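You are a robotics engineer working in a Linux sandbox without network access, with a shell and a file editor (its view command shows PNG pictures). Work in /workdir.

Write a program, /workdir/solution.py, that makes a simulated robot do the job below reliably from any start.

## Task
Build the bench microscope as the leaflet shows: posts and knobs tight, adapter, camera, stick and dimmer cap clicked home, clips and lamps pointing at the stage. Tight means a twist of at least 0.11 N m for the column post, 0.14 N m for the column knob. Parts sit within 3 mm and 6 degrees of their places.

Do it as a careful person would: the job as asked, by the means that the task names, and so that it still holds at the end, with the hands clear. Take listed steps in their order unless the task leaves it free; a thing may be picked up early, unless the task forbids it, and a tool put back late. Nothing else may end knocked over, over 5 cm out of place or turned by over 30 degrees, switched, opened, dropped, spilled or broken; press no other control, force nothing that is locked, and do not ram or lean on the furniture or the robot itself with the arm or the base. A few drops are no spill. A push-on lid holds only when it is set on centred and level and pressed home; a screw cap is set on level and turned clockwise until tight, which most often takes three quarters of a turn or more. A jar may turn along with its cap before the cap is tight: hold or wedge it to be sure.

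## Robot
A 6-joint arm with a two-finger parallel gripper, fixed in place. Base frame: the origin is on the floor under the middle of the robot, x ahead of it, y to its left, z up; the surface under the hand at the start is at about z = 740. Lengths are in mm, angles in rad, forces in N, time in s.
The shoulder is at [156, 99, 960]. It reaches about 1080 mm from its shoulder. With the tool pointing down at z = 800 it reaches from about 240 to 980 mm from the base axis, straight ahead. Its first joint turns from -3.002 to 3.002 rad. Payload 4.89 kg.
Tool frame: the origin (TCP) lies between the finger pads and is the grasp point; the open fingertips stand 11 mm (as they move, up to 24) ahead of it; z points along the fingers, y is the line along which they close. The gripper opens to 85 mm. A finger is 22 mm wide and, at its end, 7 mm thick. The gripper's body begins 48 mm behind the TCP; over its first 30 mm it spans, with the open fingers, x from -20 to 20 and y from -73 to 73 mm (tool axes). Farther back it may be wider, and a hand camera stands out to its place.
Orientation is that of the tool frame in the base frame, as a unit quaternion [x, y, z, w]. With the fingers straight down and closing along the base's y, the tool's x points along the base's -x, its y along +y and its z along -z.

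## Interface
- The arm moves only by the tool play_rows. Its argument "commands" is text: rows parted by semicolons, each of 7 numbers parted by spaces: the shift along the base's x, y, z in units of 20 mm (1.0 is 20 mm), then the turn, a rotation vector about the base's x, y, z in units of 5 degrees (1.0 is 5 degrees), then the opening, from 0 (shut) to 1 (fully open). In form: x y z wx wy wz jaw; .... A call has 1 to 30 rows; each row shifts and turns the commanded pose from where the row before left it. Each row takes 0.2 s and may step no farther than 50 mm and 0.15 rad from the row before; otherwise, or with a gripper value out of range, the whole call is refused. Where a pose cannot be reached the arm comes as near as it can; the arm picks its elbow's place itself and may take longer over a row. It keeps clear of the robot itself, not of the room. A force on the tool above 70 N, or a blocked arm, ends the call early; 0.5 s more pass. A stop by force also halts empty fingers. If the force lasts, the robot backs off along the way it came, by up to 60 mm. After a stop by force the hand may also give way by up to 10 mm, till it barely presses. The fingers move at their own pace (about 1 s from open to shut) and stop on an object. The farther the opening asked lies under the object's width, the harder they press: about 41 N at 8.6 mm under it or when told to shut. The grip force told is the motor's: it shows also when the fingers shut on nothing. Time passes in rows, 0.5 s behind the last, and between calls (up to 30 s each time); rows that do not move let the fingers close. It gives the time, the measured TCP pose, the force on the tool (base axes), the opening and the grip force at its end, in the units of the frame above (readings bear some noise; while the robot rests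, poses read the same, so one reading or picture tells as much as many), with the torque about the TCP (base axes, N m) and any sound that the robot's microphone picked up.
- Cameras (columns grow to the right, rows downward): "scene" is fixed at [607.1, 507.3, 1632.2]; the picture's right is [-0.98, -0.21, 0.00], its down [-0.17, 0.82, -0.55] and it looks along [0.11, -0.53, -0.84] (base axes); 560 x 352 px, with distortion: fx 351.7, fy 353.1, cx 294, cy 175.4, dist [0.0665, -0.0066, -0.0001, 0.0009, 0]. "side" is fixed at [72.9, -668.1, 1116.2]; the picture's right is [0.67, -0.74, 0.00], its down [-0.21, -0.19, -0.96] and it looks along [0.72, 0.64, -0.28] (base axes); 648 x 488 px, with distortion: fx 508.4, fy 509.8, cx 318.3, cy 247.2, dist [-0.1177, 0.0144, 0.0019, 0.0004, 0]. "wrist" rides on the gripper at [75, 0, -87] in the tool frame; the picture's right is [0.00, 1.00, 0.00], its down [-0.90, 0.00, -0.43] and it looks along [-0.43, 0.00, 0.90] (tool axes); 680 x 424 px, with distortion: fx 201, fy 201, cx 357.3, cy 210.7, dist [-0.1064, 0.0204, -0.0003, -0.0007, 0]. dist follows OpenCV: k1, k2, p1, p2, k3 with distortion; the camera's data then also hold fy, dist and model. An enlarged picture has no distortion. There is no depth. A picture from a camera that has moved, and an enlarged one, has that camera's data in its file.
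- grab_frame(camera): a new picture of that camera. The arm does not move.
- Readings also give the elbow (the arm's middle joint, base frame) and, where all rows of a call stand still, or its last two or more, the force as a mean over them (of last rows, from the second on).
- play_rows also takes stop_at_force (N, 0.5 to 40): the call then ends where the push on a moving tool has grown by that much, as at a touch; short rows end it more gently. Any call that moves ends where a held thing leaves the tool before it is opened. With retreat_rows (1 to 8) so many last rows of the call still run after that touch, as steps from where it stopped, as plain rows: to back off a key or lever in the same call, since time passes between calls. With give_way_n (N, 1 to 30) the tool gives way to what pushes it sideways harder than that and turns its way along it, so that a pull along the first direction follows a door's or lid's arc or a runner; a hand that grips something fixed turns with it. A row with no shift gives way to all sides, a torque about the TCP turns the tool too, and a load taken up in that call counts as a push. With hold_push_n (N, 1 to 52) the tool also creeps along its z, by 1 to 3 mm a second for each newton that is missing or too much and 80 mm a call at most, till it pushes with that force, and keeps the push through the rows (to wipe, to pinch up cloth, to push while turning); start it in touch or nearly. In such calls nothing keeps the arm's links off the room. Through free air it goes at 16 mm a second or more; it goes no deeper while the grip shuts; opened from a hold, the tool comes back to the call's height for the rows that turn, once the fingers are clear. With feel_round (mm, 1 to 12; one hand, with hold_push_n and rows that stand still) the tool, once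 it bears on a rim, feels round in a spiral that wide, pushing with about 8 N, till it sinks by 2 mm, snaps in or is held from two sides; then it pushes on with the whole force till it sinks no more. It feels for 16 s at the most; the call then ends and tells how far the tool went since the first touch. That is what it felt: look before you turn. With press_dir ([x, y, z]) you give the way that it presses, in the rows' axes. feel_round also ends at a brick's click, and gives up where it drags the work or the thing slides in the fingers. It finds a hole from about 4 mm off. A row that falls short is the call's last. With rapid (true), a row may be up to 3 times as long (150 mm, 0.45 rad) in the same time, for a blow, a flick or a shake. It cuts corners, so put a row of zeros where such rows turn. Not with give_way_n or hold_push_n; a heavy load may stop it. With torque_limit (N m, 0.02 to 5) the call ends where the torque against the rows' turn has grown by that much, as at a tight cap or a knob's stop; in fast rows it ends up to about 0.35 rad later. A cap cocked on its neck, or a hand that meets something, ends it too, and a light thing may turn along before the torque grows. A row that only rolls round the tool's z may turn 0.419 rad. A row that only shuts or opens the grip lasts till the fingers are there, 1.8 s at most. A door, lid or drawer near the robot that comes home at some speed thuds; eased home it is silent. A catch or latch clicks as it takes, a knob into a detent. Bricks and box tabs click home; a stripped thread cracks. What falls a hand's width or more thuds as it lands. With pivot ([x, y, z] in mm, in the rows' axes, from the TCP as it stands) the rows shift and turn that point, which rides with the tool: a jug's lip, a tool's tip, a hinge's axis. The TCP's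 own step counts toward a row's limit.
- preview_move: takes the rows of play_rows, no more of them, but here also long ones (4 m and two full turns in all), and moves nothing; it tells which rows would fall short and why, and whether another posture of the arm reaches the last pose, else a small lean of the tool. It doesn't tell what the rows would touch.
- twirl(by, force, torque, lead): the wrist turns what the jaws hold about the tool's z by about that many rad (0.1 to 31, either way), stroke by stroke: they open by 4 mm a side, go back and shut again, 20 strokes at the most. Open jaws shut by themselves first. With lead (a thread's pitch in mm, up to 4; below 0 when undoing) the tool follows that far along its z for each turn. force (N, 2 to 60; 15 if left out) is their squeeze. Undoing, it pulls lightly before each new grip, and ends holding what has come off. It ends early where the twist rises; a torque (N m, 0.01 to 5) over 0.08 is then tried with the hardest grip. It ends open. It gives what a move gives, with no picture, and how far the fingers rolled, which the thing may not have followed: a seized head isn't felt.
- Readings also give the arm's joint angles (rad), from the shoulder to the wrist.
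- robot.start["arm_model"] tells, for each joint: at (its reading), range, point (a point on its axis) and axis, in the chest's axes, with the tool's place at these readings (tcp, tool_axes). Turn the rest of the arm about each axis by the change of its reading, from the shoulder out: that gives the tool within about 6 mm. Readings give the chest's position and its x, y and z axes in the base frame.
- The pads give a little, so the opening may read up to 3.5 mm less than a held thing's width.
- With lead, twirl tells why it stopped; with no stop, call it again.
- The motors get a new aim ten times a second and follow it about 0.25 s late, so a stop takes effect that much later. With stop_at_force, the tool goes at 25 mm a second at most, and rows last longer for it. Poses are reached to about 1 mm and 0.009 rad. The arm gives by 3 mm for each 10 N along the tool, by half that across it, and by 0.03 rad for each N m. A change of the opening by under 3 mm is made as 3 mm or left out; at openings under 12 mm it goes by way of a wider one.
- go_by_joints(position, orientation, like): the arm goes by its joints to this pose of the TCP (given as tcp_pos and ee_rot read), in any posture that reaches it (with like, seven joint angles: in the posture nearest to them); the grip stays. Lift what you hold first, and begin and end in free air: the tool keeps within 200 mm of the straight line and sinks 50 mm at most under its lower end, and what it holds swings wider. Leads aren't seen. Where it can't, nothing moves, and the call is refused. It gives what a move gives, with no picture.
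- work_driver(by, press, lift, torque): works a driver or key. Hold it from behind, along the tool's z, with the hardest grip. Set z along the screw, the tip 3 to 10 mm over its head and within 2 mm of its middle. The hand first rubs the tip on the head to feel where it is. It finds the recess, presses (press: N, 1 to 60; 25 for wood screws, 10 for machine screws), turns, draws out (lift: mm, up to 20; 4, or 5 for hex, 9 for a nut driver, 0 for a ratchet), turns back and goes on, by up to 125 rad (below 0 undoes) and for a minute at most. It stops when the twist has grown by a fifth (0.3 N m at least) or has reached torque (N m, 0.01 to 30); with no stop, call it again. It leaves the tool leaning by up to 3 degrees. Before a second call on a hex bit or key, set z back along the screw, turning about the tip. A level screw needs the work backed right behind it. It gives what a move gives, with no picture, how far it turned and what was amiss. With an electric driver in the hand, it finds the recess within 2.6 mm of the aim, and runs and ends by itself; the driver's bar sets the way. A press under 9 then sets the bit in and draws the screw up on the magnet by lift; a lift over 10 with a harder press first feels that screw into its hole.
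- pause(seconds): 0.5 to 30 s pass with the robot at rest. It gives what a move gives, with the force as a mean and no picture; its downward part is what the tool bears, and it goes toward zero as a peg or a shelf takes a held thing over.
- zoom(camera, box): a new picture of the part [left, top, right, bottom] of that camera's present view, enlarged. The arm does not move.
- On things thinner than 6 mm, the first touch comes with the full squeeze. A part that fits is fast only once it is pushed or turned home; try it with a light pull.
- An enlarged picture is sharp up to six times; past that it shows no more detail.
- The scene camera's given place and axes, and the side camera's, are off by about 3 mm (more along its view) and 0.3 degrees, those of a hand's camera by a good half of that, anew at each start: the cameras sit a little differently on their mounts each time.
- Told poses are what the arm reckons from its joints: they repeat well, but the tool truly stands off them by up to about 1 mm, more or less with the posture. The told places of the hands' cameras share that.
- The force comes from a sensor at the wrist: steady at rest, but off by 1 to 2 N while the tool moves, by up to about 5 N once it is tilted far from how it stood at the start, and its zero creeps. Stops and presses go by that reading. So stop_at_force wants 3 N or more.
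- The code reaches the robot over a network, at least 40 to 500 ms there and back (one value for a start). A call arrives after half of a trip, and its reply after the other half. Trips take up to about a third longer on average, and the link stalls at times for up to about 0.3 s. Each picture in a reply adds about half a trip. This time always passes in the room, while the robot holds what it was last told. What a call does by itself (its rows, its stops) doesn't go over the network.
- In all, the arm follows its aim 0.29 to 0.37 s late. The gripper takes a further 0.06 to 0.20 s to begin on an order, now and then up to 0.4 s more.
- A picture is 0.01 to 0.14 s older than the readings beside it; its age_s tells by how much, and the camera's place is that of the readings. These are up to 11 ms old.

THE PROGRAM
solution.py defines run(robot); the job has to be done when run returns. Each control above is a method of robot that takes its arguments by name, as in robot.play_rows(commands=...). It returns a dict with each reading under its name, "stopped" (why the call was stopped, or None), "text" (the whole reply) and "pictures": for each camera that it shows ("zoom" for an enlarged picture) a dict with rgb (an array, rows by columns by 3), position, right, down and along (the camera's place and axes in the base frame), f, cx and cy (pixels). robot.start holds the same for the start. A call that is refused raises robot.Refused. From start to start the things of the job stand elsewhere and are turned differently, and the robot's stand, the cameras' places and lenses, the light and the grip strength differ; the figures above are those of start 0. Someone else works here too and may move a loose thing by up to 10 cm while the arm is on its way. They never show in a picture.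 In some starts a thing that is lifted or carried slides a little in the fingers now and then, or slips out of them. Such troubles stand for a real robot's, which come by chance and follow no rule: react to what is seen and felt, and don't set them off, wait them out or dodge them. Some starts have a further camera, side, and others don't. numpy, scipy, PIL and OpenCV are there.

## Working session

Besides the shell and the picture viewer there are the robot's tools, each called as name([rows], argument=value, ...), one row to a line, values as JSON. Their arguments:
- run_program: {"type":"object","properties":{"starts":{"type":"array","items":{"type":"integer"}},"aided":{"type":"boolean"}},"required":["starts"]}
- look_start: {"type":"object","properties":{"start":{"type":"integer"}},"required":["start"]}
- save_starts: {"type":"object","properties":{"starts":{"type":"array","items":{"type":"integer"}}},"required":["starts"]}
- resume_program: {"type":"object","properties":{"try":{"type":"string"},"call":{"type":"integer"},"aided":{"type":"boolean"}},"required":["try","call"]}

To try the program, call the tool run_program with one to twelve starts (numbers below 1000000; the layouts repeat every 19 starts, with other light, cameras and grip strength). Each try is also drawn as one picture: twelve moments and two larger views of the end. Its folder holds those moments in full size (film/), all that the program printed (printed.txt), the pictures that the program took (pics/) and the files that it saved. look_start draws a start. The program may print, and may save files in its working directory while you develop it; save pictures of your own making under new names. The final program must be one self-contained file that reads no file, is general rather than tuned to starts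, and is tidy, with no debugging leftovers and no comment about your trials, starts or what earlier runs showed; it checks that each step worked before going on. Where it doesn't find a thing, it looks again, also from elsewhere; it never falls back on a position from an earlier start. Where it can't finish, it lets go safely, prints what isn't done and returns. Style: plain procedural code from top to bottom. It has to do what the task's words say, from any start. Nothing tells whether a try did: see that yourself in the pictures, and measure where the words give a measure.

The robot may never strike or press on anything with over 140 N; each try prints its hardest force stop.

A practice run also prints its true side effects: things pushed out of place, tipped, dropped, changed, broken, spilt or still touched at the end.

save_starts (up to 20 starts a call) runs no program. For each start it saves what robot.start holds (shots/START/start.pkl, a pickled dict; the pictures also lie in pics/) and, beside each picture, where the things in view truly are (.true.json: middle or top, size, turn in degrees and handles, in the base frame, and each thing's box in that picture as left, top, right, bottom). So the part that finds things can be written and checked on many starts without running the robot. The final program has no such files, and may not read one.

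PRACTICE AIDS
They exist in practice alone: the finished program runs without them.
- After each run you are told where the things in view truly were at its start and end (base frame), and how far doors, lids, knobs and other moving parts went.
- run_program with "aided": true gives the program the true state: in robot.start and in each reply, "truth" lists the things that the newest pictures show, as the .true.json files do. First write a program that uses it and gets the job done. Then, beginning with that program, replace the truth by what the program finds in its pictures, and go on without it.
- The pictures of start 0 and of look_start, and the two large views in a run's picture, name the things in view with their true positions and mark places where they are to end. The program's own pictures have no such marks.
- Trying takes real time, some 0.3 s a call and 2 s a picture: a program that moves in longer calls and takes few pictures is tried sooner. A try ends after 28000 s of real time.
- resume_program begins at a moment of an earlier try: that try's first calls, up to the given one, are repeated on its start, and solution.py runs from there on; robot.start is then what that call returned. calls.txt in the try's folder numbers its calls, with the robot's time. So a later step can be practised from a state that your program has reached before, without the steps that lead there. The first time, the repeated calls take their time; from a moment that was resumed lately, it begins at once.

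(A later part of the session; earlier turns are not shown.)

```bash
cd /workdir; ls dev; wc -l dev/[0-9]*.py; cat dev/build.sh
```

```text
10_head.py
20_solids.py
30_parts.py
35_vision.py
36_search.py
40_arm.py
45_room.py
50_move.py
55_look.py
60_grasp.py
70_work.py
build.sh
cal.pkl
cal0.pkl
cs.pkl
cs.py
cs2.py
cu.py
dims.py
e0.py
e1.py
geo.py
gt.py
lib.py
m1.py
m2.py
m3.py
m4.py
mont.py
old_solids.py
ortho.py
prof.py
t1.py
t2.py
t3.py
tail.py
tri.py
x0.py
x1.py
   89 dev/10_head.py
  131 dev/20_solids.py
  176 dev/30_parts.py
  230 dev/35_vision.py
  115 dev/36_search.py
   48 dev/40_arm.py
  112 dev/45_room.py
  105 dev/50_move.py
  180 dev/55_look.py
  149 dev/60_grasp.py
  345 dev/70_work.py
 1680 total
#!/bin/bash
cd /workdir/dev; cat [0-9][0-9]_*.py > /workdir/solution.py
[ "$1" = dev ] && cat tail.py >> /workdir/solution.py
python -m py_compile /workdir/solution.py && rm -rf /workdir/__pycache__; wc -l /workdir/solution.py
```

```bash
cd /workdir/dev; cat 10_head.py 20_solids.py 30_parts.py
```

```text
"""Builds the bench microscope of the leaflet.

Every part is described as a set of convex solids. The same description serves to find the
part in the wrist camera's pictures and to plan grasps that touch nothing else.
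Lengths are in mm, forces in N. Poses are 4x4 matrices in the robot's base frame.
"""
import functools
import math

import cv2
import numpy as np
from scipy.spatial import ConvexHull
from scipy.spatial.transform import Rotation

X, Y, Z = np.eye(3)
DOWN = np.diag([-1.0, 1.0, -1.0])


class Record:
    """A bundle of named values."""

    def __init__(self, **values):
        vars(self).update(values)


# ---------------------------------------------------------------- geometry

def vec(*values):
    return np.array(values, float)


def unit(v):
    return v / np.maximum(np.linalg.norm(v, axis=-1, keepdims=True), 1e-12)


def turn(axis, degrees):
    return Rotation.from_rotvec(np.multiply.outer(np.radians(degrees), axis)).as_matrix()


def pose(place=(0, 0, 0), rotation=np.eye(3)):
    place, rotation = np.asarray(place, float), np.asarray(rotation, float)
    result = np.zeros(np.broadcast_shapes(place.shape[:-1], rotation.shape[:-2]) + (4, 4))
    result[..., :3, :3], result[..., :3, 3], result[..., 3, 3] = rotation, place, 1
    return result


def inverse(T):
    back = np.swapaxes(T[..., :3, :3], -1, -2)
    return pose(-(back @ T[..., :3, 3:])[..., 0], back)


def apply(T, points):
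    if np.ndim(points) == 1:
        return T[..., :3, :3] @ points + T[..., :3, 3]
    return points @ np.swapaxes(T[..., :3, :3], -1, -2) + T[..., None, :3, 3]


def shifted(T, offset):
    return pose(T[..., :3, 3] + offset, T[..., :3, :3])


def angle_between(a, b):
    return np.degrees(np.arccos(np.clip(np.sum(unit(a) * unit(b), -1), -1, 1)))


def rotation_onto(a, b):
    """The smallest rotation that takes direction a to direction b."""
    axis = np.cross(a, b)
    if np.linalg.norm(axis) < 1e-9:
        axis = np.cross(a, X if abs(unit(a)[0]) < 0.9 else Y)
    return turn(unit(axis), angle_between(a, b))


def heading(v):
    return np.degrees(np.arctan2(v[..., 1], v[..., 0]))


def wrapped(degrees, period=360):
    return (degrees + period / 2) % period - period / 2


def directions(count):
    """Directions spread evenly over the sphere."""
    k = np.arange(count) + 0.5
    z = 1 - 2 * k / count
    around = k * math.pi * (3 - math.sqrt(5))
    return np.stack([np.sqrt(1 - z * z) * np.cos(around), np.sqrt(1 - z * z) * np.sin(around), z], 1)


# ---------------------------------------------------------------- solids

def solid(stuff, corners):
    """A convex body of one colour."""
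    hull = ConvexHull(corners)
    planes = hull.equations[np.unique(hull.equations.round(5), axis=0, return_index=True)[1]]
    return Record(stuff=stuff, hull=hull, planes=planes, corners=corners[hull.vertices], **bounds(corners))


def bounds(corners):
    middle = (corners.min(0) + corners.max(0)) / 2
    return dict(middle=middle, radius=np.linalg.norm(corners - middle, axis=1).max())


def lathe(stuff, profile, at=(0, 0, 0), lean=np.eye(3), sides=36):
    """A body of revolution; the profile lists (diameter, height)."""
    a = np.arange(sides) * 2 * math.pi / sides
    rings = [np.stack([d / 2 * np.cos(a), d / 2 * np.sin(a), np.full(sides, z)], 1) for d, z in profile]
    return solid(stuff, np.vstack(rings) @ lean.T + at)


def rod(stuff, diameter, low, high, at=(0, 0, 0)):
    return lathe(stuff, [(diameter, low), (diameter, high)], at)


def disc(stuff, diameter, at, lean=np.eye(3)):
    """A hole or mark on a face, seen as a flat patch."""
    return lathe(stuff, [(diameter, -0.12), (diameter, 0.12)], at, lean)


def block(stuff, xs, ys, zs, rounding=0.0):
    """A box, its upright edges rounded."""
    arc = np.radians(np.linspace(0, 90, 5))
    plan = [(x + sx * rounding * (math.cos(t) - 1), y + sy * rounding * (math.sin(t) - 1))
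            for x, sx in zip(sorted(xs), (-1, 1)) for y, sy in zip(sorted(ys), (-1, 1)) for t in arc]
    return solid(stuff, np.unique([(x, y, z) for x, y in plan for z in zs], axis=0).astype(float))


def depth_outside(solids, points):
    """For each point roughly its distance from the solids, negative inside."""
    depth = np.full(points.shape[:-1], np.inf)
    for s in solids:
        depth = np.minimum(depth, (points @ s.planes[:, :3].T + s.planes[:, 3]).max(-1))
    return depth


def hidden(solids, points, eye, margin=-0.05):
    """Which points the solids, grown by the margin, hide from the eye."""
    result = np.zeros(len(points), bool)
    rays = eye - points
    way = unit(rays)
    for s in solids:
        to_middle = s.middle - points
        near = np.sum(to_middle ** 2, 1) - np.sum(to_middle * way, 1) ** 2 < (s.radius + abs(margin)) ** 2
        near &= ~result
        if near.any():
            gap = points[near] @ s.planes[:, :3].T + s.planes[:, 3] - margin
            speed = rays[near] @ s.planes[:, :3].T
            t = -gap / np.where(np.abs(speed) < 1e-9, 1e-9, speed)
            enter = np.where(speed <= -1e-9, t, 0).max(1)
            leave = np.where(speed > -1e-9, t, 1).min(1)
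            result[near] = np.maximum(enter, 0) < np.minimum(leave, 1)
    return result


def edge_samples(body, spacing, random):
    """Rows of: a point on an edge, the edge's direction and the normals of its two faces."""
    hull = body.hull
    face, k = np.nonzero(hull.neighbors > np.arange(len(hull.neighbors))[:, None])
    left, right = hull.equations[face, :3], hull.equations[hull.neighbors[face, k], :3]
    a, b = hull.points[hull.simplices[face, (k + 1) % 3]], hull.points[hull.simplices[face, (k + 2) % 3]]
    counts = (np.linalg.norm(b - a, axis=1) / spacing + random.random(len(a))).astype(int)
    counts[np.sum(left * right, 1) > 0.99999] = 0
    t = np.concatenate([(np.arange(n) + 0.5) / max(n, 1) for n in counts])[:, None]
    rows = np.repeat(np.hstack([a, b - a, left, right]), counts, 0)
    return np.hstack([rows[:, :3] + t * rows[:, 3:6], unit(rows[:, 3:6]), rows[:, 6:]])


def skin_samples(body, spacing, random):
    """Rows of: a point on the surface, its normal and the index of its colour."""
    triangles = body.hull.points[body.hull.simplices]
    areas = np.linalg.norm(np.cross(triangles[:, 1] - triangles[:, 0], triangles[:, 2] - triangles[:, 0]), axis=1) / 2
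    faces = random.choice(len(areas), int(areas.sum() / spacing ** 2) + 2, p=areas / areas.sum())
    points = np.einsum('nk,nkc->nc', random.dirichlet(np.ones(3), len(faces)), triangles[faces])
    return np.column_stack([points, body.hull.equations[faces, :3], np.full(len(faces), STUFFS.index(body.stuff))])


def shape(solids):
    """Samples the edges and the skin of a set of solids."""
    corners = np.vstack([s.corners for s in solids])
    spacing = math.sqrt(bounds(corners)['radius']) / 6
    random = np.random.default_rng(0)
    edges, skin = [], []
    for body in solids:
        others = [s for s in solids if s is not body]
        alike = [s for s in others if s.stuff == body.stuff]
        rows = edge_samples(body, spacing, random)
        point, left, right = rows[:, :3], rows[:, 6:9], rows[:, 9:]
        seam = np.minimum(depth_outside(alike, point + 0.3 * left - 0.15 * right),
                          depth_outside(alike, point + 0.3 * right - 0.15 * left)) < 0
        edges.append(rows[(depth_outside(others, point) > -0.05) & ~seam])
        rows = skin_samples(body, 2.2 * spacing, random)
        skin.append(rows[depth_outside(others, rows[:, :3]) > 0.01])
    edges, skin = np.vstack(edges), np.vstack(skin)
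    return Record(solids=solids, edges=edges, skin=skin, crease=np.sum(edges[:, 6:9] * edges[:, 9:], 1) < 0.5,
                  points=np.vstack([edges[:, :3], skin[:, :3]]), corners=corners[ConvexHull(corners).vertices],
                  **bounds(corners))


def spread(index, count):
    return index[np.linspace(0, len(index) - 1, count).astype(int)] if len(index) else index


def outline(kind, eye, limit):
    """The edge samples that show from the eye, which is given in the part's frame."""
    rays = eye - kind.edges[:, :3]
    left, right = np.sum(rays * kind.edges[:, 6:9], 1) > 0, np.sum(rays * kind.edges[:, 9:], 1) > 0
    return unhidden(kind, kind.edges[(left != right) | (kind.crease & left)], eye, limit)


def facing(kind, eye, limit):
    """The skin samples that show from the eye."""
    return unhidden(kind, kind.skin[np.sum(unit(eye - kind.skin[:, :3]) * kind.skin[:, 3:6], 1) > 0.4], eye, limit)


def unhidden(kind, samples, eye, limit):
    samples = spread(samples, min(len(samples), 2 * limit))
    samples = samples[~hidden(kind.solids, samples[:, :3], eye)]
    return spread(samples, min(len(samples), limit))


# ---------------------------------------------------------------- the parts

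# Colours as multiples of the mat's colour: a pixel may be any of a stuff's tints, lit within its range.
COLOURS = {
    'mat': ([(1, 1, 1)], 0.5, 1.3),
    'table': ([(1.18, 1, 0.83)], 0.7, 1.7),
    'black': ([(1.03, 1, 1.06), (1.1, 1, 0.94)], 0.05, 0.78),
    'metal': ([(1.08, 1, 1.03), (1.14, 1, 0.9), (1, 1, 1)], 0.5, 2.6),
    'grey': ([(1.04, 1, 1.045)], 0.55, 1.55),
    'cream': ([(1.1, 1, 0.94)], 0.7, 2.1),
    'orange': ([(1.82, 1, 0.49)], 0.5, 1.5),
    'red': ([(3.9, 1, 0.88), (3, 1, 0.88)], 0.17, 0.8),
    'green': ([(0.52, 1, 0.64)], 0.55, 1.7),
    'gold': ([(1.27, 1, 0.4), (1.45, 1, 0.5)], 0.5, 1.9),
    'blue': ([(0.53, 1, 1.93)], 0.28, 1.2),
    'sky': ([(0.63, 1, 1.48)], 0.7, 1.55),
    'screen': ([(0.8, 1, 1.28), (1.03, 1, 1.04)], 0.2, 0.6),
    'any': ([], 0, 0),
}
STUFFS = list(COLOURS)

TABLE_GUESS, BASE_OVER_MAT, BASE_OVER_TABLE = 740, 18, 26
STAGE, SHAFT = vec(-18, 0, 0), vec(-71.4, -62.1, 0)
STUDS = [vec(68, side * 30, 0) for side in (-1, 1)]
CLIP_HOLES = [vec(-18, side * 52, 0) for side in (-1, 1)]
LAMP_HOLES = [vec(30, side * 74, 0) for side in (-1, 1)]
ARM_RING, ARM_SLOT = vec(-86, 0, 0), vec(-24.6, 59.1, 20)


def barrel(diameter, low, high):
    """Where a round part can be pinched, from any side."""
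    return Record(width=diameter, axes=turn(Z, np.arange(0, 360, 15)) @ Y,
                  touch=np.outer(np.arange(low + 0.5, high), Z))


def flats(axis, width, corner, *sides):
    """Where a part can be pinched along one axis: on a line or a rectangle halfway between its faces."""
    touch = np.array([corner], float)
    for side in map(np.array, sides):
        count = math.ceil(np.linalg.norm(side) / len(sides))
        touch = (touch[:, None] + np.outer((np.arange(count) + 0.5) / count, side)).reshape(-1, 3)
    return Record(width=width, axes=np.array([axis, -axis]), touch=touch)


def kind_of(solids, key, period=360, grips=(), weight=None, rests=(), count=1, perch=0, reversible=False):
    """A kind of thing, upright along its z.

    key is the index of its most telling solid and period the turn about z after which it looks
    the same (0 if it is round). weight is its centre of mass; rests are the directions, besides
    its -z, that may point down when it lies about. perch is the height of a stand that it may be on.
    """
    kind = shape(solids)
    kind.key, kind.period, kind.grips = solids[key], period, grips
    kind.weight = kind.middle if weight is None else vec(*weight)
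    kind.rests = unit(np.array([-Z, *rests], float))
    kind.count, kind.perches, kind.reversible = count, sorted({0, perch}), reversible
    kind.sights, kind.pinches = {}, {}
    return kind


def base_plate():
    solids = [block('cream', (-94, 94), (-89, 89), (-12, 0)), lathe('metal', [(6, 0), (6, 9), (4, 10)], SHAFT)]
    solids += [lathe('metal', [(6, 0), (6, 10.5), (3, 12)], at) for at in STUDS]
    solids += [disc('black', 6.5, at) for at in CLIP_HOLES] + [disc('black', 12.5, at) for at in LAMP_HOLES]
    for end, way in ((-64, 1), (28.2, -1)):
        solids.append(block('black', (end, end + 3.5 * way), (-34.1, 34.1), (0, 2)))
        solids += [block('black', (end, end + 22 * way), (30.7 * side, 34.1 * side), (0, 2)) for side in (-1, 1)]
    return kind_of(solids, 0, perch=14)


def lens_arm():
    solids = [block('cream', (-62.5, -16), (-16, 16), (0, 20)), block('cream', (-17, 17), (-46, 46), (0, 20)),
              rod('cream', 58, 0, 20, ARM_RING), block('cream', (-32, -16), (15, 75.7), (0, 20)),
              block('black', (-31.6, -17.6), (43.1, 75.1), (20, 34)),
              block('any', (-29, -20.2), (45.7, 72.5), (33.9, 34.1)), disc('any', 44.6, ARM_RING + 20 * Z)]
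    solids += [disc('any', 16.8, (0, side * 30, 20)) for side in (-1, 1)]
    return kind_of(solids, 0, 360, [flats(Y, 32, (-58, 0, 0), 24 * X, 20 * Z), flats(X, 34, (0, -46, 0), 28 * Y, 20 * Z)],
                   (-29, 9, 10))


def side_lamp():
    lean = turn(Y, 110)
    solids = [lathe('black', [(10, -11.5), (16, -7.5), (16, 17)], 62 * Z, lean), rod('metal', 8, 28, 62),
              lathe('metal', [(18, 11), (18, 27.4), (8, 29.5)]), lathe('metal', [(10, 0), (12, 2), (12, 11)]),
              disc('any', 13, 62 * Z + 17 * lean[:, 2], lean)]
    grips = [flats(Y, 16, 62 * Z - 7.5 * lean[:, 2], 24 * lean[:, 2]), barrel(18, 11, 27), barrel(8, 31, 52)]
    return kind_of(solids, 0, 360, grips, (1, 0, 34), [Y, -Y], count=2)


def stage_clip():
    solids = [lathe('black', [(13, 19.2), (13, 30), (11, 31)]), block('metal', (-4, 35.5), (-4, 4), (18.4, 19.2)),
              rod('metal', 10, 10, 18.4), lathe('metal', [(4, 0), (6, 1), (6, 10)])]
    rests = [(0.07, 1, 0), (0.07, -1, 0), (0.48, 0, -0.88), (0.37, 0, 0.93), Z, (-1, 0, -0.18),
             (0.06, 0.9, 0.4), (0.06, -0.9, 0.4), (0.2, 0.9, -0.35), (0.2, -0.9, -0.35)]
    return kind_of(solids, 0, 360, [barrel(13, 19.2, 30), barrel(10, 10, 18), barrel(6, 1, 10)], (3, 0, 19), rests,
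                   count=2, perch=4)


def small_monitor():
    solids = [block('cream', (-5.7, 6), (-40, 40), (22, 78), 1), block('screen', (-6, -5), (-39, 39), (23, 77.5)),
              block('any', (-4, 4), (-13, 13), (0, 22))]
    solids += [disc('metal', 4.5, (-6, y, 28.5), turn(Y, 90)) for y in (-17, -5.7, 5.7, 17)]
    return kind_of(solids, 1, 360, [flats(X, 12, (0, -40, 22), 80 * Y, 56 * Z)], (0, 0, 48), [X, -X])


def rack(width, length, bore, holes):
    return kind_of([block('grey', (-width / 2, width / 2), (-length / 2, length / 2), (0, 14))]
                   + [disc('black', bore, (0, y, 14)) for y in holes], 0)


def catalogue():
    kinds = {
        'mat': kind_of([block('mat', (-155, 155), (-350, 350), (-0.5, 0), 12)], 0, 180),
        'base': base_plate(),
        'lens arm': lens_arm(),
        'stage plate': kind_of([block('sky', (-42, 42), (-30, 30), (0, 8), 3)], 0, 180,
                               [flats(Y, 60, (-39, 0, 0), 78 * X, 8 * Z)], perch=8),
        'camera': kind_of([block('red', (-25, 25), (-25, 25), (9, 36), 3.5), rod('any', 34, 0, 9),
                           block('any', (-4.85, 4.85), (-8.6, 8.6), (36, 42.5))], 0, 180,
                          [flats(Y, 50, (-21, 0, 9), 42 * X, 27 * Z), flats(X, 50, (0, -21, 9), 42 * Y, 27 * Z)],
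                          rests=[X, Y, (0.3, 0, 0.95), (0, 0.37, 0.93)]),
        'monitor': small_monitor(),
        'ring light': kind_of([rod('black', 58, 20, 32), rod('black', 44, 0, 20), rod('gold', 58.2, 23.7, 28.7),
                               disc('black', 33, 32 * Z), disc('black', 33, 0 * Z)], 0, 0,
                              [barrel(58, 20, 32), barrel(44, 0, 20)], (0, 0, 20), [Z, X, (0.94, 0, -0.33), (0.22, 0, -0.98)]),
        'zoom lens': kind_of([lathe('black', [(42, 45), (42, 75.5), (39, 77)]), lathe('black', [(28, 0), (32, 2), (32, 45)]),
                              lathe('black', [(23, 77), (23, 83), (21, 84)]), disc('any', 17, 84 * Z)], 0, 0,
                             [barrel(42, 45, 75), barrel(32, 2, 45)], (0, 0, 45), [(0.99, 0, -0.12), Z]),
        'spacer tube': kind_of([rod('black', 26, 0, 74), disc('any', 17, 74 * Z), disc('any', 17, 0 * Z)], 0, 0,
                               [barrel(26, 0, 74)], rests=[X], count=2, reversible=True),
        'adapter': kind_of([rod('gold', 34, 0, 15), lathe('gold', [(23, 15), (23, 21), (21, 22)]),
                            disc('any', 17, 22 * Z), disc('gold', 23.6, 0 * Z)], 0, 0,
                           [barrel(34, 0, 15), barrel(23, 15, 21)], rests=[X, Z]),
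        'dimmer cap': kind_of([lathe('orange', [(21.6, 0), (21.6, 15), (19.6, 16)]), disc('any', 6.6, 0 * Z)], 0, 0,
                              [barrel(22, 0, 15)], rests=[X, Z]),
        'column knob': kind_of([lathe('blue', [(27.6, 12), (27.6, 22.3), (24.6, 23.8)]), rod('blue', 20, 0, 12),
                                disc('any', 7, 0 * Z)], 0, 0, [barrel(28, 12, 22), barrel(20, 0, 12)], (0, 0, 14),
                               [X, Z, (0.95, 0, -0.31)], count=2),
        'stick': kind_of([block('green', (-4, 4), (-8.5, 8.5), (10, 36), 2.5), block('metal', (-2.25, 2.25), (-6, 6), (0, 10))],
                         0, 180, [flats(X, 8, (0, -6, 15), 12 * Y, 21 * Z), flats(Y, 17, (-2, 0, 15), 4 * X, 21 * Z)],
                         rests=[X, Y]),
        'lamp rack': rack(30, 100, 12.5, (-30, 30)),
        'clip rack': rack(30, 80, 6.5, (-20, 25)),
        'side lamp': side_lamp(),
        'column post': kind_of([lathe('metal', [(16, 0), (16, 91.5), (13, 93)]), lathe('metal', [(6, 93), (6, 103.5), (3, 105)])],
                               0, 0, [barrel(16, 0, 91)], (0, 0, 47), [X], count=2),
        'stage clip': stage_clip(),
        'peg': kind_of([rod('grey', 16, 0, 10)], 0, 0, count=2),
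    }
    for name, kind in kinds.items():
        kind.name = name
    return kinds


@functools.lru_cache(64)
def gripper(width):
    """The hand at an opening, in the tool's frame: pads, fingers, links, body and camera."""
    inner, tip = width / 2, fingertip(width)
    solids = []
    for side in (-1, 1):
        pad = [(x, side * y, z) for x, z in ((11, tip - 37.5), (11, tip - 3), (8, tip)) for y in (inner, inner + 7.3)]
        back = [(8, side * y, z) for y, z in ((inner + 7, tip - 38), (inner + 14, tip - 38), (inner + 14, tip - 11),
                                              (inner + 10, tip - 6.5), (inner + 7, tip - 6.5))]
        link = [(x, side * y, z) for x, y, z in ((14, inner + 1, tip - 42), (12, inner + 15, tip - 37), (9, inner + 32, tip - 49),
                                                 (17, 55 + 0.22 * width, -70), (19.5, 45, -92), (19.5, 7, -75))]
        solids += [solid('black', np.array(part + [(-x, y, z) for x, y, z in part])) for part in (pad, back, link)]
    palm = [(sx * x, sy * y, z) for x, y, z in ((12, 18, -47), (19, 38, -72), (20, 42, -100)) for sx in (-1, 1) for sy in (-1, 1)]
    return solids + [solid('black', np.array(palm, float)), lathe('black', [(80, -96), (90, -200)], sides=8),
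                     block('black', (-56, -30), (-16, 16), (-124, -83)), block('black', (37, 96), (-16, 16), (-127, -83))]


def fingertip(width):
    """How far the fingertips stand ahead of the tool's origin."""
    return math.sqrt(57.5 ** 2 - (width / 2 - 5.7) ** 2) - 33
```

```bash
cd /workdir/dev; cat 35_vision.py 36_search.py
```

```text
# ---------------------------------------------------------------- matching parts to pictures

SIDES = directions(140)
EDGE_SAMPLES, SKIN_SAMPLES = 40, 16
LOOSE = vec(10, 10, 10, 20, 20, 20)


def camera_pose(picture):
    u, _, vt = np.linalg.svd(np.stack([picture['right'], picture['down'], picture['along']], 1))
    return pose(picture['position'], u @ vt)


def view_of(job, picture):
    told = camera_pose(picture)
    return Record(told=told, pose=told @ job.mount_error, f=picture['f'], centre=vec(picture['cx'], picture['cy']),
                  image=cv2.GaussianBlur(picture['rgb'], (0, 0), 0.8), size=vec(*picture['rgb'].shape[1::-1]),
                  hand=Record(kind=Record(solids=gripper(round(job.width))[:7]), pose=job.tool), edges=None)


def project(view, points):
    """Pixel coordinates, and pixels per mm, of points in the base frame."""
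    seen = apply(inverse(view.pose), points)
    scale = view.f / np.maximum(seen[..., 2], 5)
    return seen[..., :2] * scale[..., None] + view.centre, scale


def in_picture(view, pixels, border=0):
    return np.all((pixels > border) & (pixels < view.size - 2 - border), -1)


def colour_table(mat):
    """How well each of 32 x 32 x 32 colours fits each stuff, given the colour of the mat."""
    cube = np.stack(np.meshgrid(*[np.arange(4, 256, 8, dtype=np.float32)] * 3, indexing='ij'), -1).reshape(-1, 3)
    table = np.zeros((len(STUFFS), len(cube)), np.float32)
    for row, (tints, dim, bright) in zip(table, COLOURS.values()):
        for tint in tints:
            for light in np.geomspace(dim, bright, 16):
                expected = np.minimum(mat * tint * light, 252)
                tolerance = 0.025 + 0.1 * math.log(max(tint) / min(tint)) + 3 / (expected.mean() + 25)
                ratio = np.log((cube + 25) / (expected + 25).astype(np.float32))
                level = ratio.mean(1)
                misfit = np.sum((ratio - level[:, None]) ** 2, 1) / tolerance ** 2 + (level / 0.12) ** 2
                np.maximum(row, np.exp(-0.5 * misfit), out=row)
    table[STUFFS.index('any')] = 0.5
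    return np.minimum(1.3 * table, 1)


def prepare(view, things):
    """Makes a view's half-size maps: colours, distances to edges of each direction, and what is covered."""
    if view.edges is None:
        soft = np.log(view.image.astype(np.float32) + 25) * 1000
        dx, dy = cv2.Sobel(soft, cv2.CV_32F, 1, 0), cv2.Sobel(soft, cv2.CV_32F, 0, 1)
        rows, cols = np.nonzero(cv2.Canny(dx.astype(np.int16), dy.astype(np.int16), 110, 180, L2gradient=True))
        dx, dy = dx[rows, cols], dy[rows, cols]
        along = np.arctan2(dx, -dy)[np.arange(len(rows)), np.argmax(dx * dx + dy * dy, 1)] * 8 / math.pi
        small = (view.image[::2, ::2] >> 3).astype(np.uint16)
        view.colours = small[..., 0] << 10 | small[..., 1] << 5 | small[..., 2]
        view.edges = np.empty((8, *view.colours.shape), np.uint8)
        for k in range(8):
            blank = np.ones(view.colours.shape, np.uint8)
            alike = np.abs(wrapped(along - k, 8)) < 1
            blank[rows[alike] // 2, cols[alike] // 2] = 0
            view.edges[k] = np.minimum(4 * cv2.distanceTransform(blank, cv2.DIST_L2, 3), 255)
    view.covered = np.zeros(view.colours.shape, np.uint8)
    for thing in [view.hand, *things]:
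        for body in thing.kind.solids:
            pixels = project(view, apply(thing.pose, body.corners))[0].clip(-9000, 9000)
            cv2.fillConvexPoly(view.covered, cv2.convexHull(np.round(pixels / 2).astype(np.int32)), 1)
    view.covered[[0, -1]] = view.covered[:, [0, -1]] = 1


def cells(view, pixels):
    """Flat indices into the half-size maps; what lies outside lands on their covered rim."""
    rows, cols = view.colours.shape
    return (pixels[..., 1] / 2).clip(0, rows - 1).astype(int) * cols + (pixels[..., 0] / 2).clip(0, cols - 1).astype(int)


def sight(kind, side):
    """Edge points, points a step along those edges and skin points, as seen from one side; and the skin's stuffs."""
    if side not in kind.sights:
        eye = kind.middle + 250 * SIDES[side]
        edges = spread(outline(kind, eye, EDGE_SAMPLES), EDGE_SAMPLES)
        skin = spread(facing(kind, eye, SKIN_SAMPLES), SKIN_SAMPLES)
        points = np.vstack([edges[:, :3], edges[:, :3] + edges[:, 3:6], skin[:, :3]])
        kind.sights[side] = points.astype(np.float32), skin[:, 6].astype(int)
    return kind.sights[side]


def rate(job, kind, poses, views, slack):
    """How well the part fits the prepared views at each pose, from 0 to 1; slack is the misfit allowed."""
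    total, weights = np.zeros(len(poses)), np.full(len(poses), 0.4)
    middles = apply(poses, kind.middle)
    for view in views:
        pixels, scale = project(view, middles)
        inside = np.flatnonzero(in_picture(view, pixels, -0.5 * kind.radius * scale[:, None]))
        for index in np.array_split(inside, len(inside) // 2000 + 1) if len(inside) else []:
            towards = np.einsum('ki,kij->kj', view.pose[:3, 3] - middles[index], poses[index, :3, :3])
            sides, which = np.unique(np.argmax(towards @ SIDES.T, 1), return_inverse=True)
            points, stuffs = (np.array(column)[which] for column in zip(*[sight(kind, side) for side in sides]))
            seen = apply((inverse(view.pose) @ poses[index]).astype(np.float32), points)
            pixels = seen[..., :2] * (view.f / np.maximum(seen[..., 2:], 5)) + view.centre.astype(np.float32)
            edge, ahead, skin = np.split(pixels, [EDGE_SAMPLES, 2 * EDGE_SAMPLES], 1)
            way = np.round(np.arctan2(*(ahead - edge).T[::-1]).T * (8 / math.pi)).astype(int) % 8
            edge, skin = cells(view, edge), cells(view, skin)
            misfit = view.edges.reshape(8, -1)[way, edge] / (2 * slack * scale[index, None] + 2).astype(np.float32)
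            free_edge, free_skin = view.covered.ravel()[edge] == 0, view.covered.ravel()[skin] == 0
            edge_fit = np.where(free_edge, np.exp(-0.5 * misfit ** 2), 0.3).mean(1)
            skin_fit = np.where(free_skin, job.colours[stuffs, view.colours.ravel()[skin]], 0.6).mean(1)
            total[index] += free_edge.mean(1) * edge_fit * (0.25 + 0.75 * skin_fit)
            weights[index] += free_edge.mean(1)
    return total / weights


def climb(job, kind, poses, views, steps, freedom=np.ones(6), axes=np.eye(3)):
    """Improves each pose by random trials of shrinking size; returns the poses, best first, and their ratings."""
    for step in steps:
        moves = job.random.normal(size=(len(poses), 36, 6)) * freedom * step * job.random.uniform(0.3, 1, (36, 1))
        moves[:, 0] = 0
        turns = Rotation.from_rotvec(moves[..., 3:].reshape(-1, 3) @ axes.T * (1.5 / kind.radius)).as_matrix()
        trials = nudged(poses[:, None], moves[..., :3] @ axes.T, turns.reshape(len(poses), 36, 3, 3), kind.middle)
        ratings = rate(job, kind, trials.reshape(-1, 4, 4), views, step).reshape(len(poses), 36)
        poses, ratings = trials[np.arange(len(poses)), ratings.argmax(1)], ratings.max(1)
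    order = np.argsort(-ratings)
    return poses[order], ratings[order]


def nudged(poses, shift, rotation, about):
    """The poses shifted, and turned about a point of the part."""
    turned = rotation @ poses[..., :3, :3]
    return pose(apply(poses, about) + shift - turned @ about, turned)


def nearest_edges(view, pixels, normals, reach):
    """Offsets, along the normals, to the best edges within reach (pixels), and how clear those are."""
    step = max(0.5, reach / 10)
    offsets = np.arange(-math.ceil(reach / step) - 2, math.ceil(reach / step) + 3) * step
    lines = pixels[:, None] + offsets[:, None] * normals[:, None]
    profile = sum(cv2.remap(view.image, (lines + side * normals[:, None, ::-1] * (1, -1)).astype(np.float32), None,
                            cv2.INTER_LINEAR).astype(np.float32) for side in (-1.5, 0, 1.5)) / 3
    slope = np.linalg.norm(profile[:, 2:] - profile[:, :-2], axis=2) / (profile.mean((1, 2))[:, None] + 30)
    before, here, after = slope[:, :-2], slope[:, 1:-1], slope[:, 2:]
    clear = np.where((here >= before) & (here > after), here ** 2 / (here ** 2 + (0.1 * step) ** 2), 0)
    best = np.arange(len(pixels)), np.argmax(clear * np.exp(-(offsets[2:-2] / reach) ** 2), 1)
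    between = 0.5 * (before - after)[best] / np.minimum((before - 2 * here + after)[best], -1e-9)
    return offsets[2:-2][best[1]] + step * between.clip(-1, 1), clear[best]


def in_sight(view, points, others):
    """Which points show in the view, with neither the hand nor other things before them."""
    shows = in_picture(view, project(view, points)[0], 4)
    for other in [view.hand, *others]:
        back = inverse(other.pose)
        shows[shows] = ~hidden(other.kind.solids, apply(back, points[shows]), apply(back, view.pose[:3, 3]),
                               0.8 if other is view.hand else -0.4)
    return shows


def refine(job, kind, start, views, others, reaches=(3, 2, 1.2, 0.8, 0.6), doubt=LOOSE, axes=np.eye(3), calibrate=False):
    """Fits the part's edges to those in the views, by least squares.

    doubt tells how far (mm, degrees) the pose may differ from the start along the axes. Each view may
    shift a little, as the arm's readings do. With calibrate the camera's seat on the hand is fitted too.
    """
    place, state = start, np.zeros(12 + 3 * len(views))
    prior = np.diag(np.r_[doubt[:3], np.radians(doubt[3:]), vec(4, 4, 6, 0.01, 0.01, 0.01) * (1 if calibrate else 1e-4),
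                          np.full(3 * len(views), 0.35)] ** -2)
    prior[:3, :3], prior[3:6, 3:6] = axes @ prior[:3, :3] @ axes.T, axes @ prior[3:6, 3:6] @ axes.T
    others = [other for other in others if may_hide(other, kind, start, views)]
    for number, reach in enumerate(reaches):
        if number % 2 == 0:
            samples = [outline(kind, apply(inverse(place), view.pose[:3, 3]), 130) for view in views]
            shown = [in_sight(view, apply(place, rows[:, :3]), others) for view, rows in zip(views, samples)]
        rows = []
        for k, view in enumerate(views):
            if shown[k].sum() > 5:
                slopes, misses, clear, sigma = edge_equations(view, kind, place, samples[k][shown[k]], reach,
                                                              state[6:12], state[12 + 3 * k:15 + 3 * k])
                block_row = np.zeros((len(misses), len(state)))
                block_row[:, :12], block_row[:, 12 + 3 * k:15 + 3 * k] = slopes, -slopes[:, :3]
                rows.append((block_row, misses, clear, sigma))
        if not rows:
            return Record(kind=kind, pose=start, edges=0.0, colour=0.0, quality=0.0, shown=0.0)
        slopes, misses, clear, sigma = (np.concatenate(column) for column in zip(*rows))
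        change = np.zeros(len(state))
        for _ in range(4):
            weight = 0.15 * clear / sigma ** 2 / (1 + ((misses - slopes @ change) / (0.3 * reach + sigma)) ** 2) ** 2
            change = np.linalg.solve(slopes.T @ (slopes * weight[:, None]) + prior, slopes.T @ (weight * misses) - prior @ state)
        state += change
        place = nudged(place, change[:3], Rotation.from_rotvec(change[3:6]).as_matrix(), kind.middle)
    if calibrate:
        job.mount_error = job.mount_error @ pose(state[6:9], Rotation.from_rotvec(state[9:12]).as_matrix())
    edges = np.mean(clear * np.exp(-0.5 * ((misses - slopes @ change) / (1.3 * sigma)) ** 2))
    colour = colour_fit(job, kind, place, views, others)
    return Record(kind=kind, pose=place, edges=edges, colour=colour, quality=edges * (0.25 + 0.75 * colour),
                  shown=sum(s.mean() for s in shown if len(s)))


def edge_equations(view, kind, place, samples, reach, mount_change, shift):
    """For edge samples: how their images move with part and camera, and how far off the edges are (mm)."""
    camera = shifted(view.pose @ pose(mount_change[:3], Rotation.from_rotvec(mount_change[3:]).as_matrix()), shift)
    points = apply(place, samples[:, :3])
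    seen = apply(inverse(camera), points)
    way = samples[:, 3:6] @ place[:3, :3].T @ camera[:3, :3]
    flat, scale = seen[:, :2] / seen[:, 2:], view.f / seen[:, 2]
    normals = unit(way[:, :2] - flat * way[:, 2:])[:, ::-1] * (1, -1)
    offsets, clear = nearest_edges(view, flat * view.f + view.centre, normals, max(2, reach * scale.mean()))
    across = np.column_stack([normals, -np.sum(normals * flat, 1)])
    outward = across @ camera[:3, :3].T
    slopes = np.hstack([outward, np.cross(points - apply(place, kind.middle), outward), -across, -np.cross(seen, across)])
    return slopes, offsets / scale, clear, 0.15 + 0.4 / scale


def may_hide(other, kind, place, views):
    """Whether another thing lies near enough to a line of sight on the part to hide some of it."""
    target, between = apply(place, kind.middle), apply(other.pose, other.kind.middle)
    ways = unit(np.array([view.pose[:3, 3] for view in views]) - target)
    nearest = target + np.maximum(ways @ (between - target), 0)[:, None] * ways
    return np.linalg.norm(nearest - between, axis=1).min() < kind.radius + other.kind.radius


def colour_fit(job, kind, place, views, others):
    fits = [np.zeros(1)]
    for view in views:
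        skin = facing(kind, apply(inverse(place), view.pose[:3, 3]), 40)
        skin = skin[in_sight(view, apply(place, skin[:, :3]), others) & (skin[:, 6] != STUFFS.index('any'))]
        cols, rows = np.round(project(view, apply(place, skin[:, :3]))[0]).astype(int).T
        fits.append(job.colours[skin[:, 6].astype(int), (view.image[rows, cols] >> 3) @ np.array([1024, 32, 1])])
    return np.concatenate(fits).mean()


# ---------------------------------------------------------------- searching for parts

def ground(job, points):
    """The height of table, mat or base plate under each point."""
    height = np.full(points.shape[:-1], float(job.table))
    for slab in job.slabs:
        local = (points[..., :2] - slab.pose[:2, 3]) @ slab.pose[:2, :2]
        height[np.all(np.abs(local) < slab.kind.corners[:, :2].max(0), -1)] = slab.pose[2, 3]
    return height


def middle_of(thing):
    return apply(thing.pose, thing.kind.middle)


def grid(middle, half_x, half_y, spacing):
    xs, ys = np.meshgrid(np.arange(-half_x, half_x + 0.1, spacing), np.arange(-half_y, half_y + 0.1, spacing), indexing='ij')
    return np.stack([xs.ravel(), ys.ravel(), np.zeros(xs.size)], 1) + middle


def resting(kind, down, step=15):
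    """The rotations of a part that lies with the given direction down."""
    period = kind.period if abs(down[2]) > 0.999 else 360
    return turn(Z, np.arange(0, max(period, 1), step)) @ rotation_onto(down, -Z)


def shows_stuff(job, stuff, points, views):
    """How well the colour at each point, over the prepared views that see it, fits a stuff."""
    total, count = np.zeros(len(points)), np.full(len(points), 0.3)
    left = np.arange(len(points))
    for view in views:
        index = cells(view, project(view, points[left])[0])
        free = view.covered.ravel()[index] == 0
        total[left] += free * job.colours[STUFFS.index(stuff), view.colours.ravel()[index]]
        count[left] += free
        left = left[count[left] - 3 * total[left] < 2]
    return total / count


def distinct(kind, poses, apart, limit):
    """The first poses that differ from one another by some mm."""
    marks = kind.middle + kind.radius * np.array([Z, -Z, X] if kind.period == 360 else [Z, -Z])
    marks, kept = apply(poses, marks), []
    left = np.arange(len(poses))
    while len(left) and len(kept) < limit:
        kept.append(left[0])
        left = left[np.linalg.norm(marks[left] - marks[left[0]], axis=2).max(1) > apart]
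    return poses[kept]


def first_guesses(job, kind, patch, views):
    """Poses at which a part would rest within a patch (middle, half sizes) and roughly match the views."""
    spacing = np.clip(kind.radius / 12, 2.5, 6)
    keys, guesses = grid(*patch, spacing), []
    levels = ground(job, keys)
    for down, perch in [(-Z, perch) for perch in kind.perches] + [(down, 0) for down in kind.rests[1:]]:
        rotations = resting(kind, down)
        keys[:, 2] = levels + perch + np.max((kind.corners - kind.key.middle) @ down)
        fit = shows_stuff(job, kind.key.stuff, keys, views)
        most = 50000 if kind.key.stuff in ('metal', 'grey', 'cream') else 6000
        seeds = np.argsort(-fit)[:min(np.sum(fit > 0.5), most // len(rotations))]
        poses = pose(keys[seeds, None] - rotations @ kind.key.middle, rotations).reshape(-1, 4, 4)
        best = np.argsort(-rate(job, kind, poses, views, 1.2 * spacing))[:600]
        guesses.extend(distinct(kind, poses[best], 0.4 * kind.radius, 8))
    return guesses


def look_alikes(kind, place):
    """The poses that are easily mistaken for this one."""
    turns = [turn(X, 180)] + [turn(Z, 90), turn(Y, 180)] * (kind.period > 0) + [turn(Z, 180)] * (kind.period == 360)
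    return np.array([place @ pose(about - rotation @ about, rotation)
                     for rotation in turns for about in (kind.key.middle, kind.middle)])


def search(job, kind, patch, views, others, hints=()):
    """The best fit of a kind of part within a patch of the bench, or None."""
    for view in views:
        prepare(view, [other for other in others if other not in job.slabs or kind.key.stuff in ('cream', 'metal', 'grey')])
    fits = [refine(job, kind, hint, views, others) for hint in hints]
    guesses = [] if any(belief(job, fit, others) > 0.55 for fit in fits) else first_guesses(job, kind, patch, views)
    if guesses:
        poses, ratings = climb(job, kind, np.array(guesses), views, (3, 2.5))
        poses, ratings = climb(job, kind, poses[:16], views, (2, 1.5, 1))
        fits += [refine(job, kind, place, views, others) for place in distinct(kind, poses[ratings > 0.7 * ratings[0]], 4, 6)]
    best = max(fits, key=lambda fit: belief(job, fit, others), default=None)
    if best is None or belief(job, best, others) == 0:
        return None
    poses, ratings = climb(job, kind, look_alikes(kind, best.pose), views, (1.5, 1))
    close = ratings > 0.75 * rate(job, kind, best.pose[None], views, 1)
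    fits = [best] + [refine(job, kind, place, views, others) for place in poses[close][:4]]
    best = max(fits, key=lambda fit: belief(job, fit, others))
    best.belief = belief(job, best, others)
    return best


def belief(job, fit, others):
    """A fit's quality, lessened if little of it was seen, if it does not rest on anything or if it has misled before."""
    if job.step and fit.kind is job.step.kind and engaged(job, job.step, fit.pose):
        return fit.quality * min(fit.shown / 0.5, 1)
    corners = apply(fit.pose, fit.kind.corners)
    height = np.min(corners[:, 2] - ground(job, corners))
    if fit.shown < 0.7 or height < -9 or any(overlap(fit, other) for other in others):
        return 0
    footing = max(math.exp(-0.5 * ((height - perch) / 2.5) ** 2) for perch in fit.kind.perches)
    misled = sum(old.kind is fit.kind and np.linalg.norm(middle_of(old) - middle_of(fit)) < 10 for old in job.mirages)
    return fit.quality * (0.65 + 0.35 * footing) * fit.shown / (fit.shown + 0.25) * 0.7 ** misled


def overlap(a, b):
    if np.linalg.norm(middle_of(a) - middle_of(b)) > a.kind.radius + b.kind.radius:
        return False
    depth = depth_outside(b.kind.solids, apply(inverse(b.pose) @ a.pose, a.kind.skin[::5, :3]))
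    return np.mean(depth < 0.5) > 0.3
```

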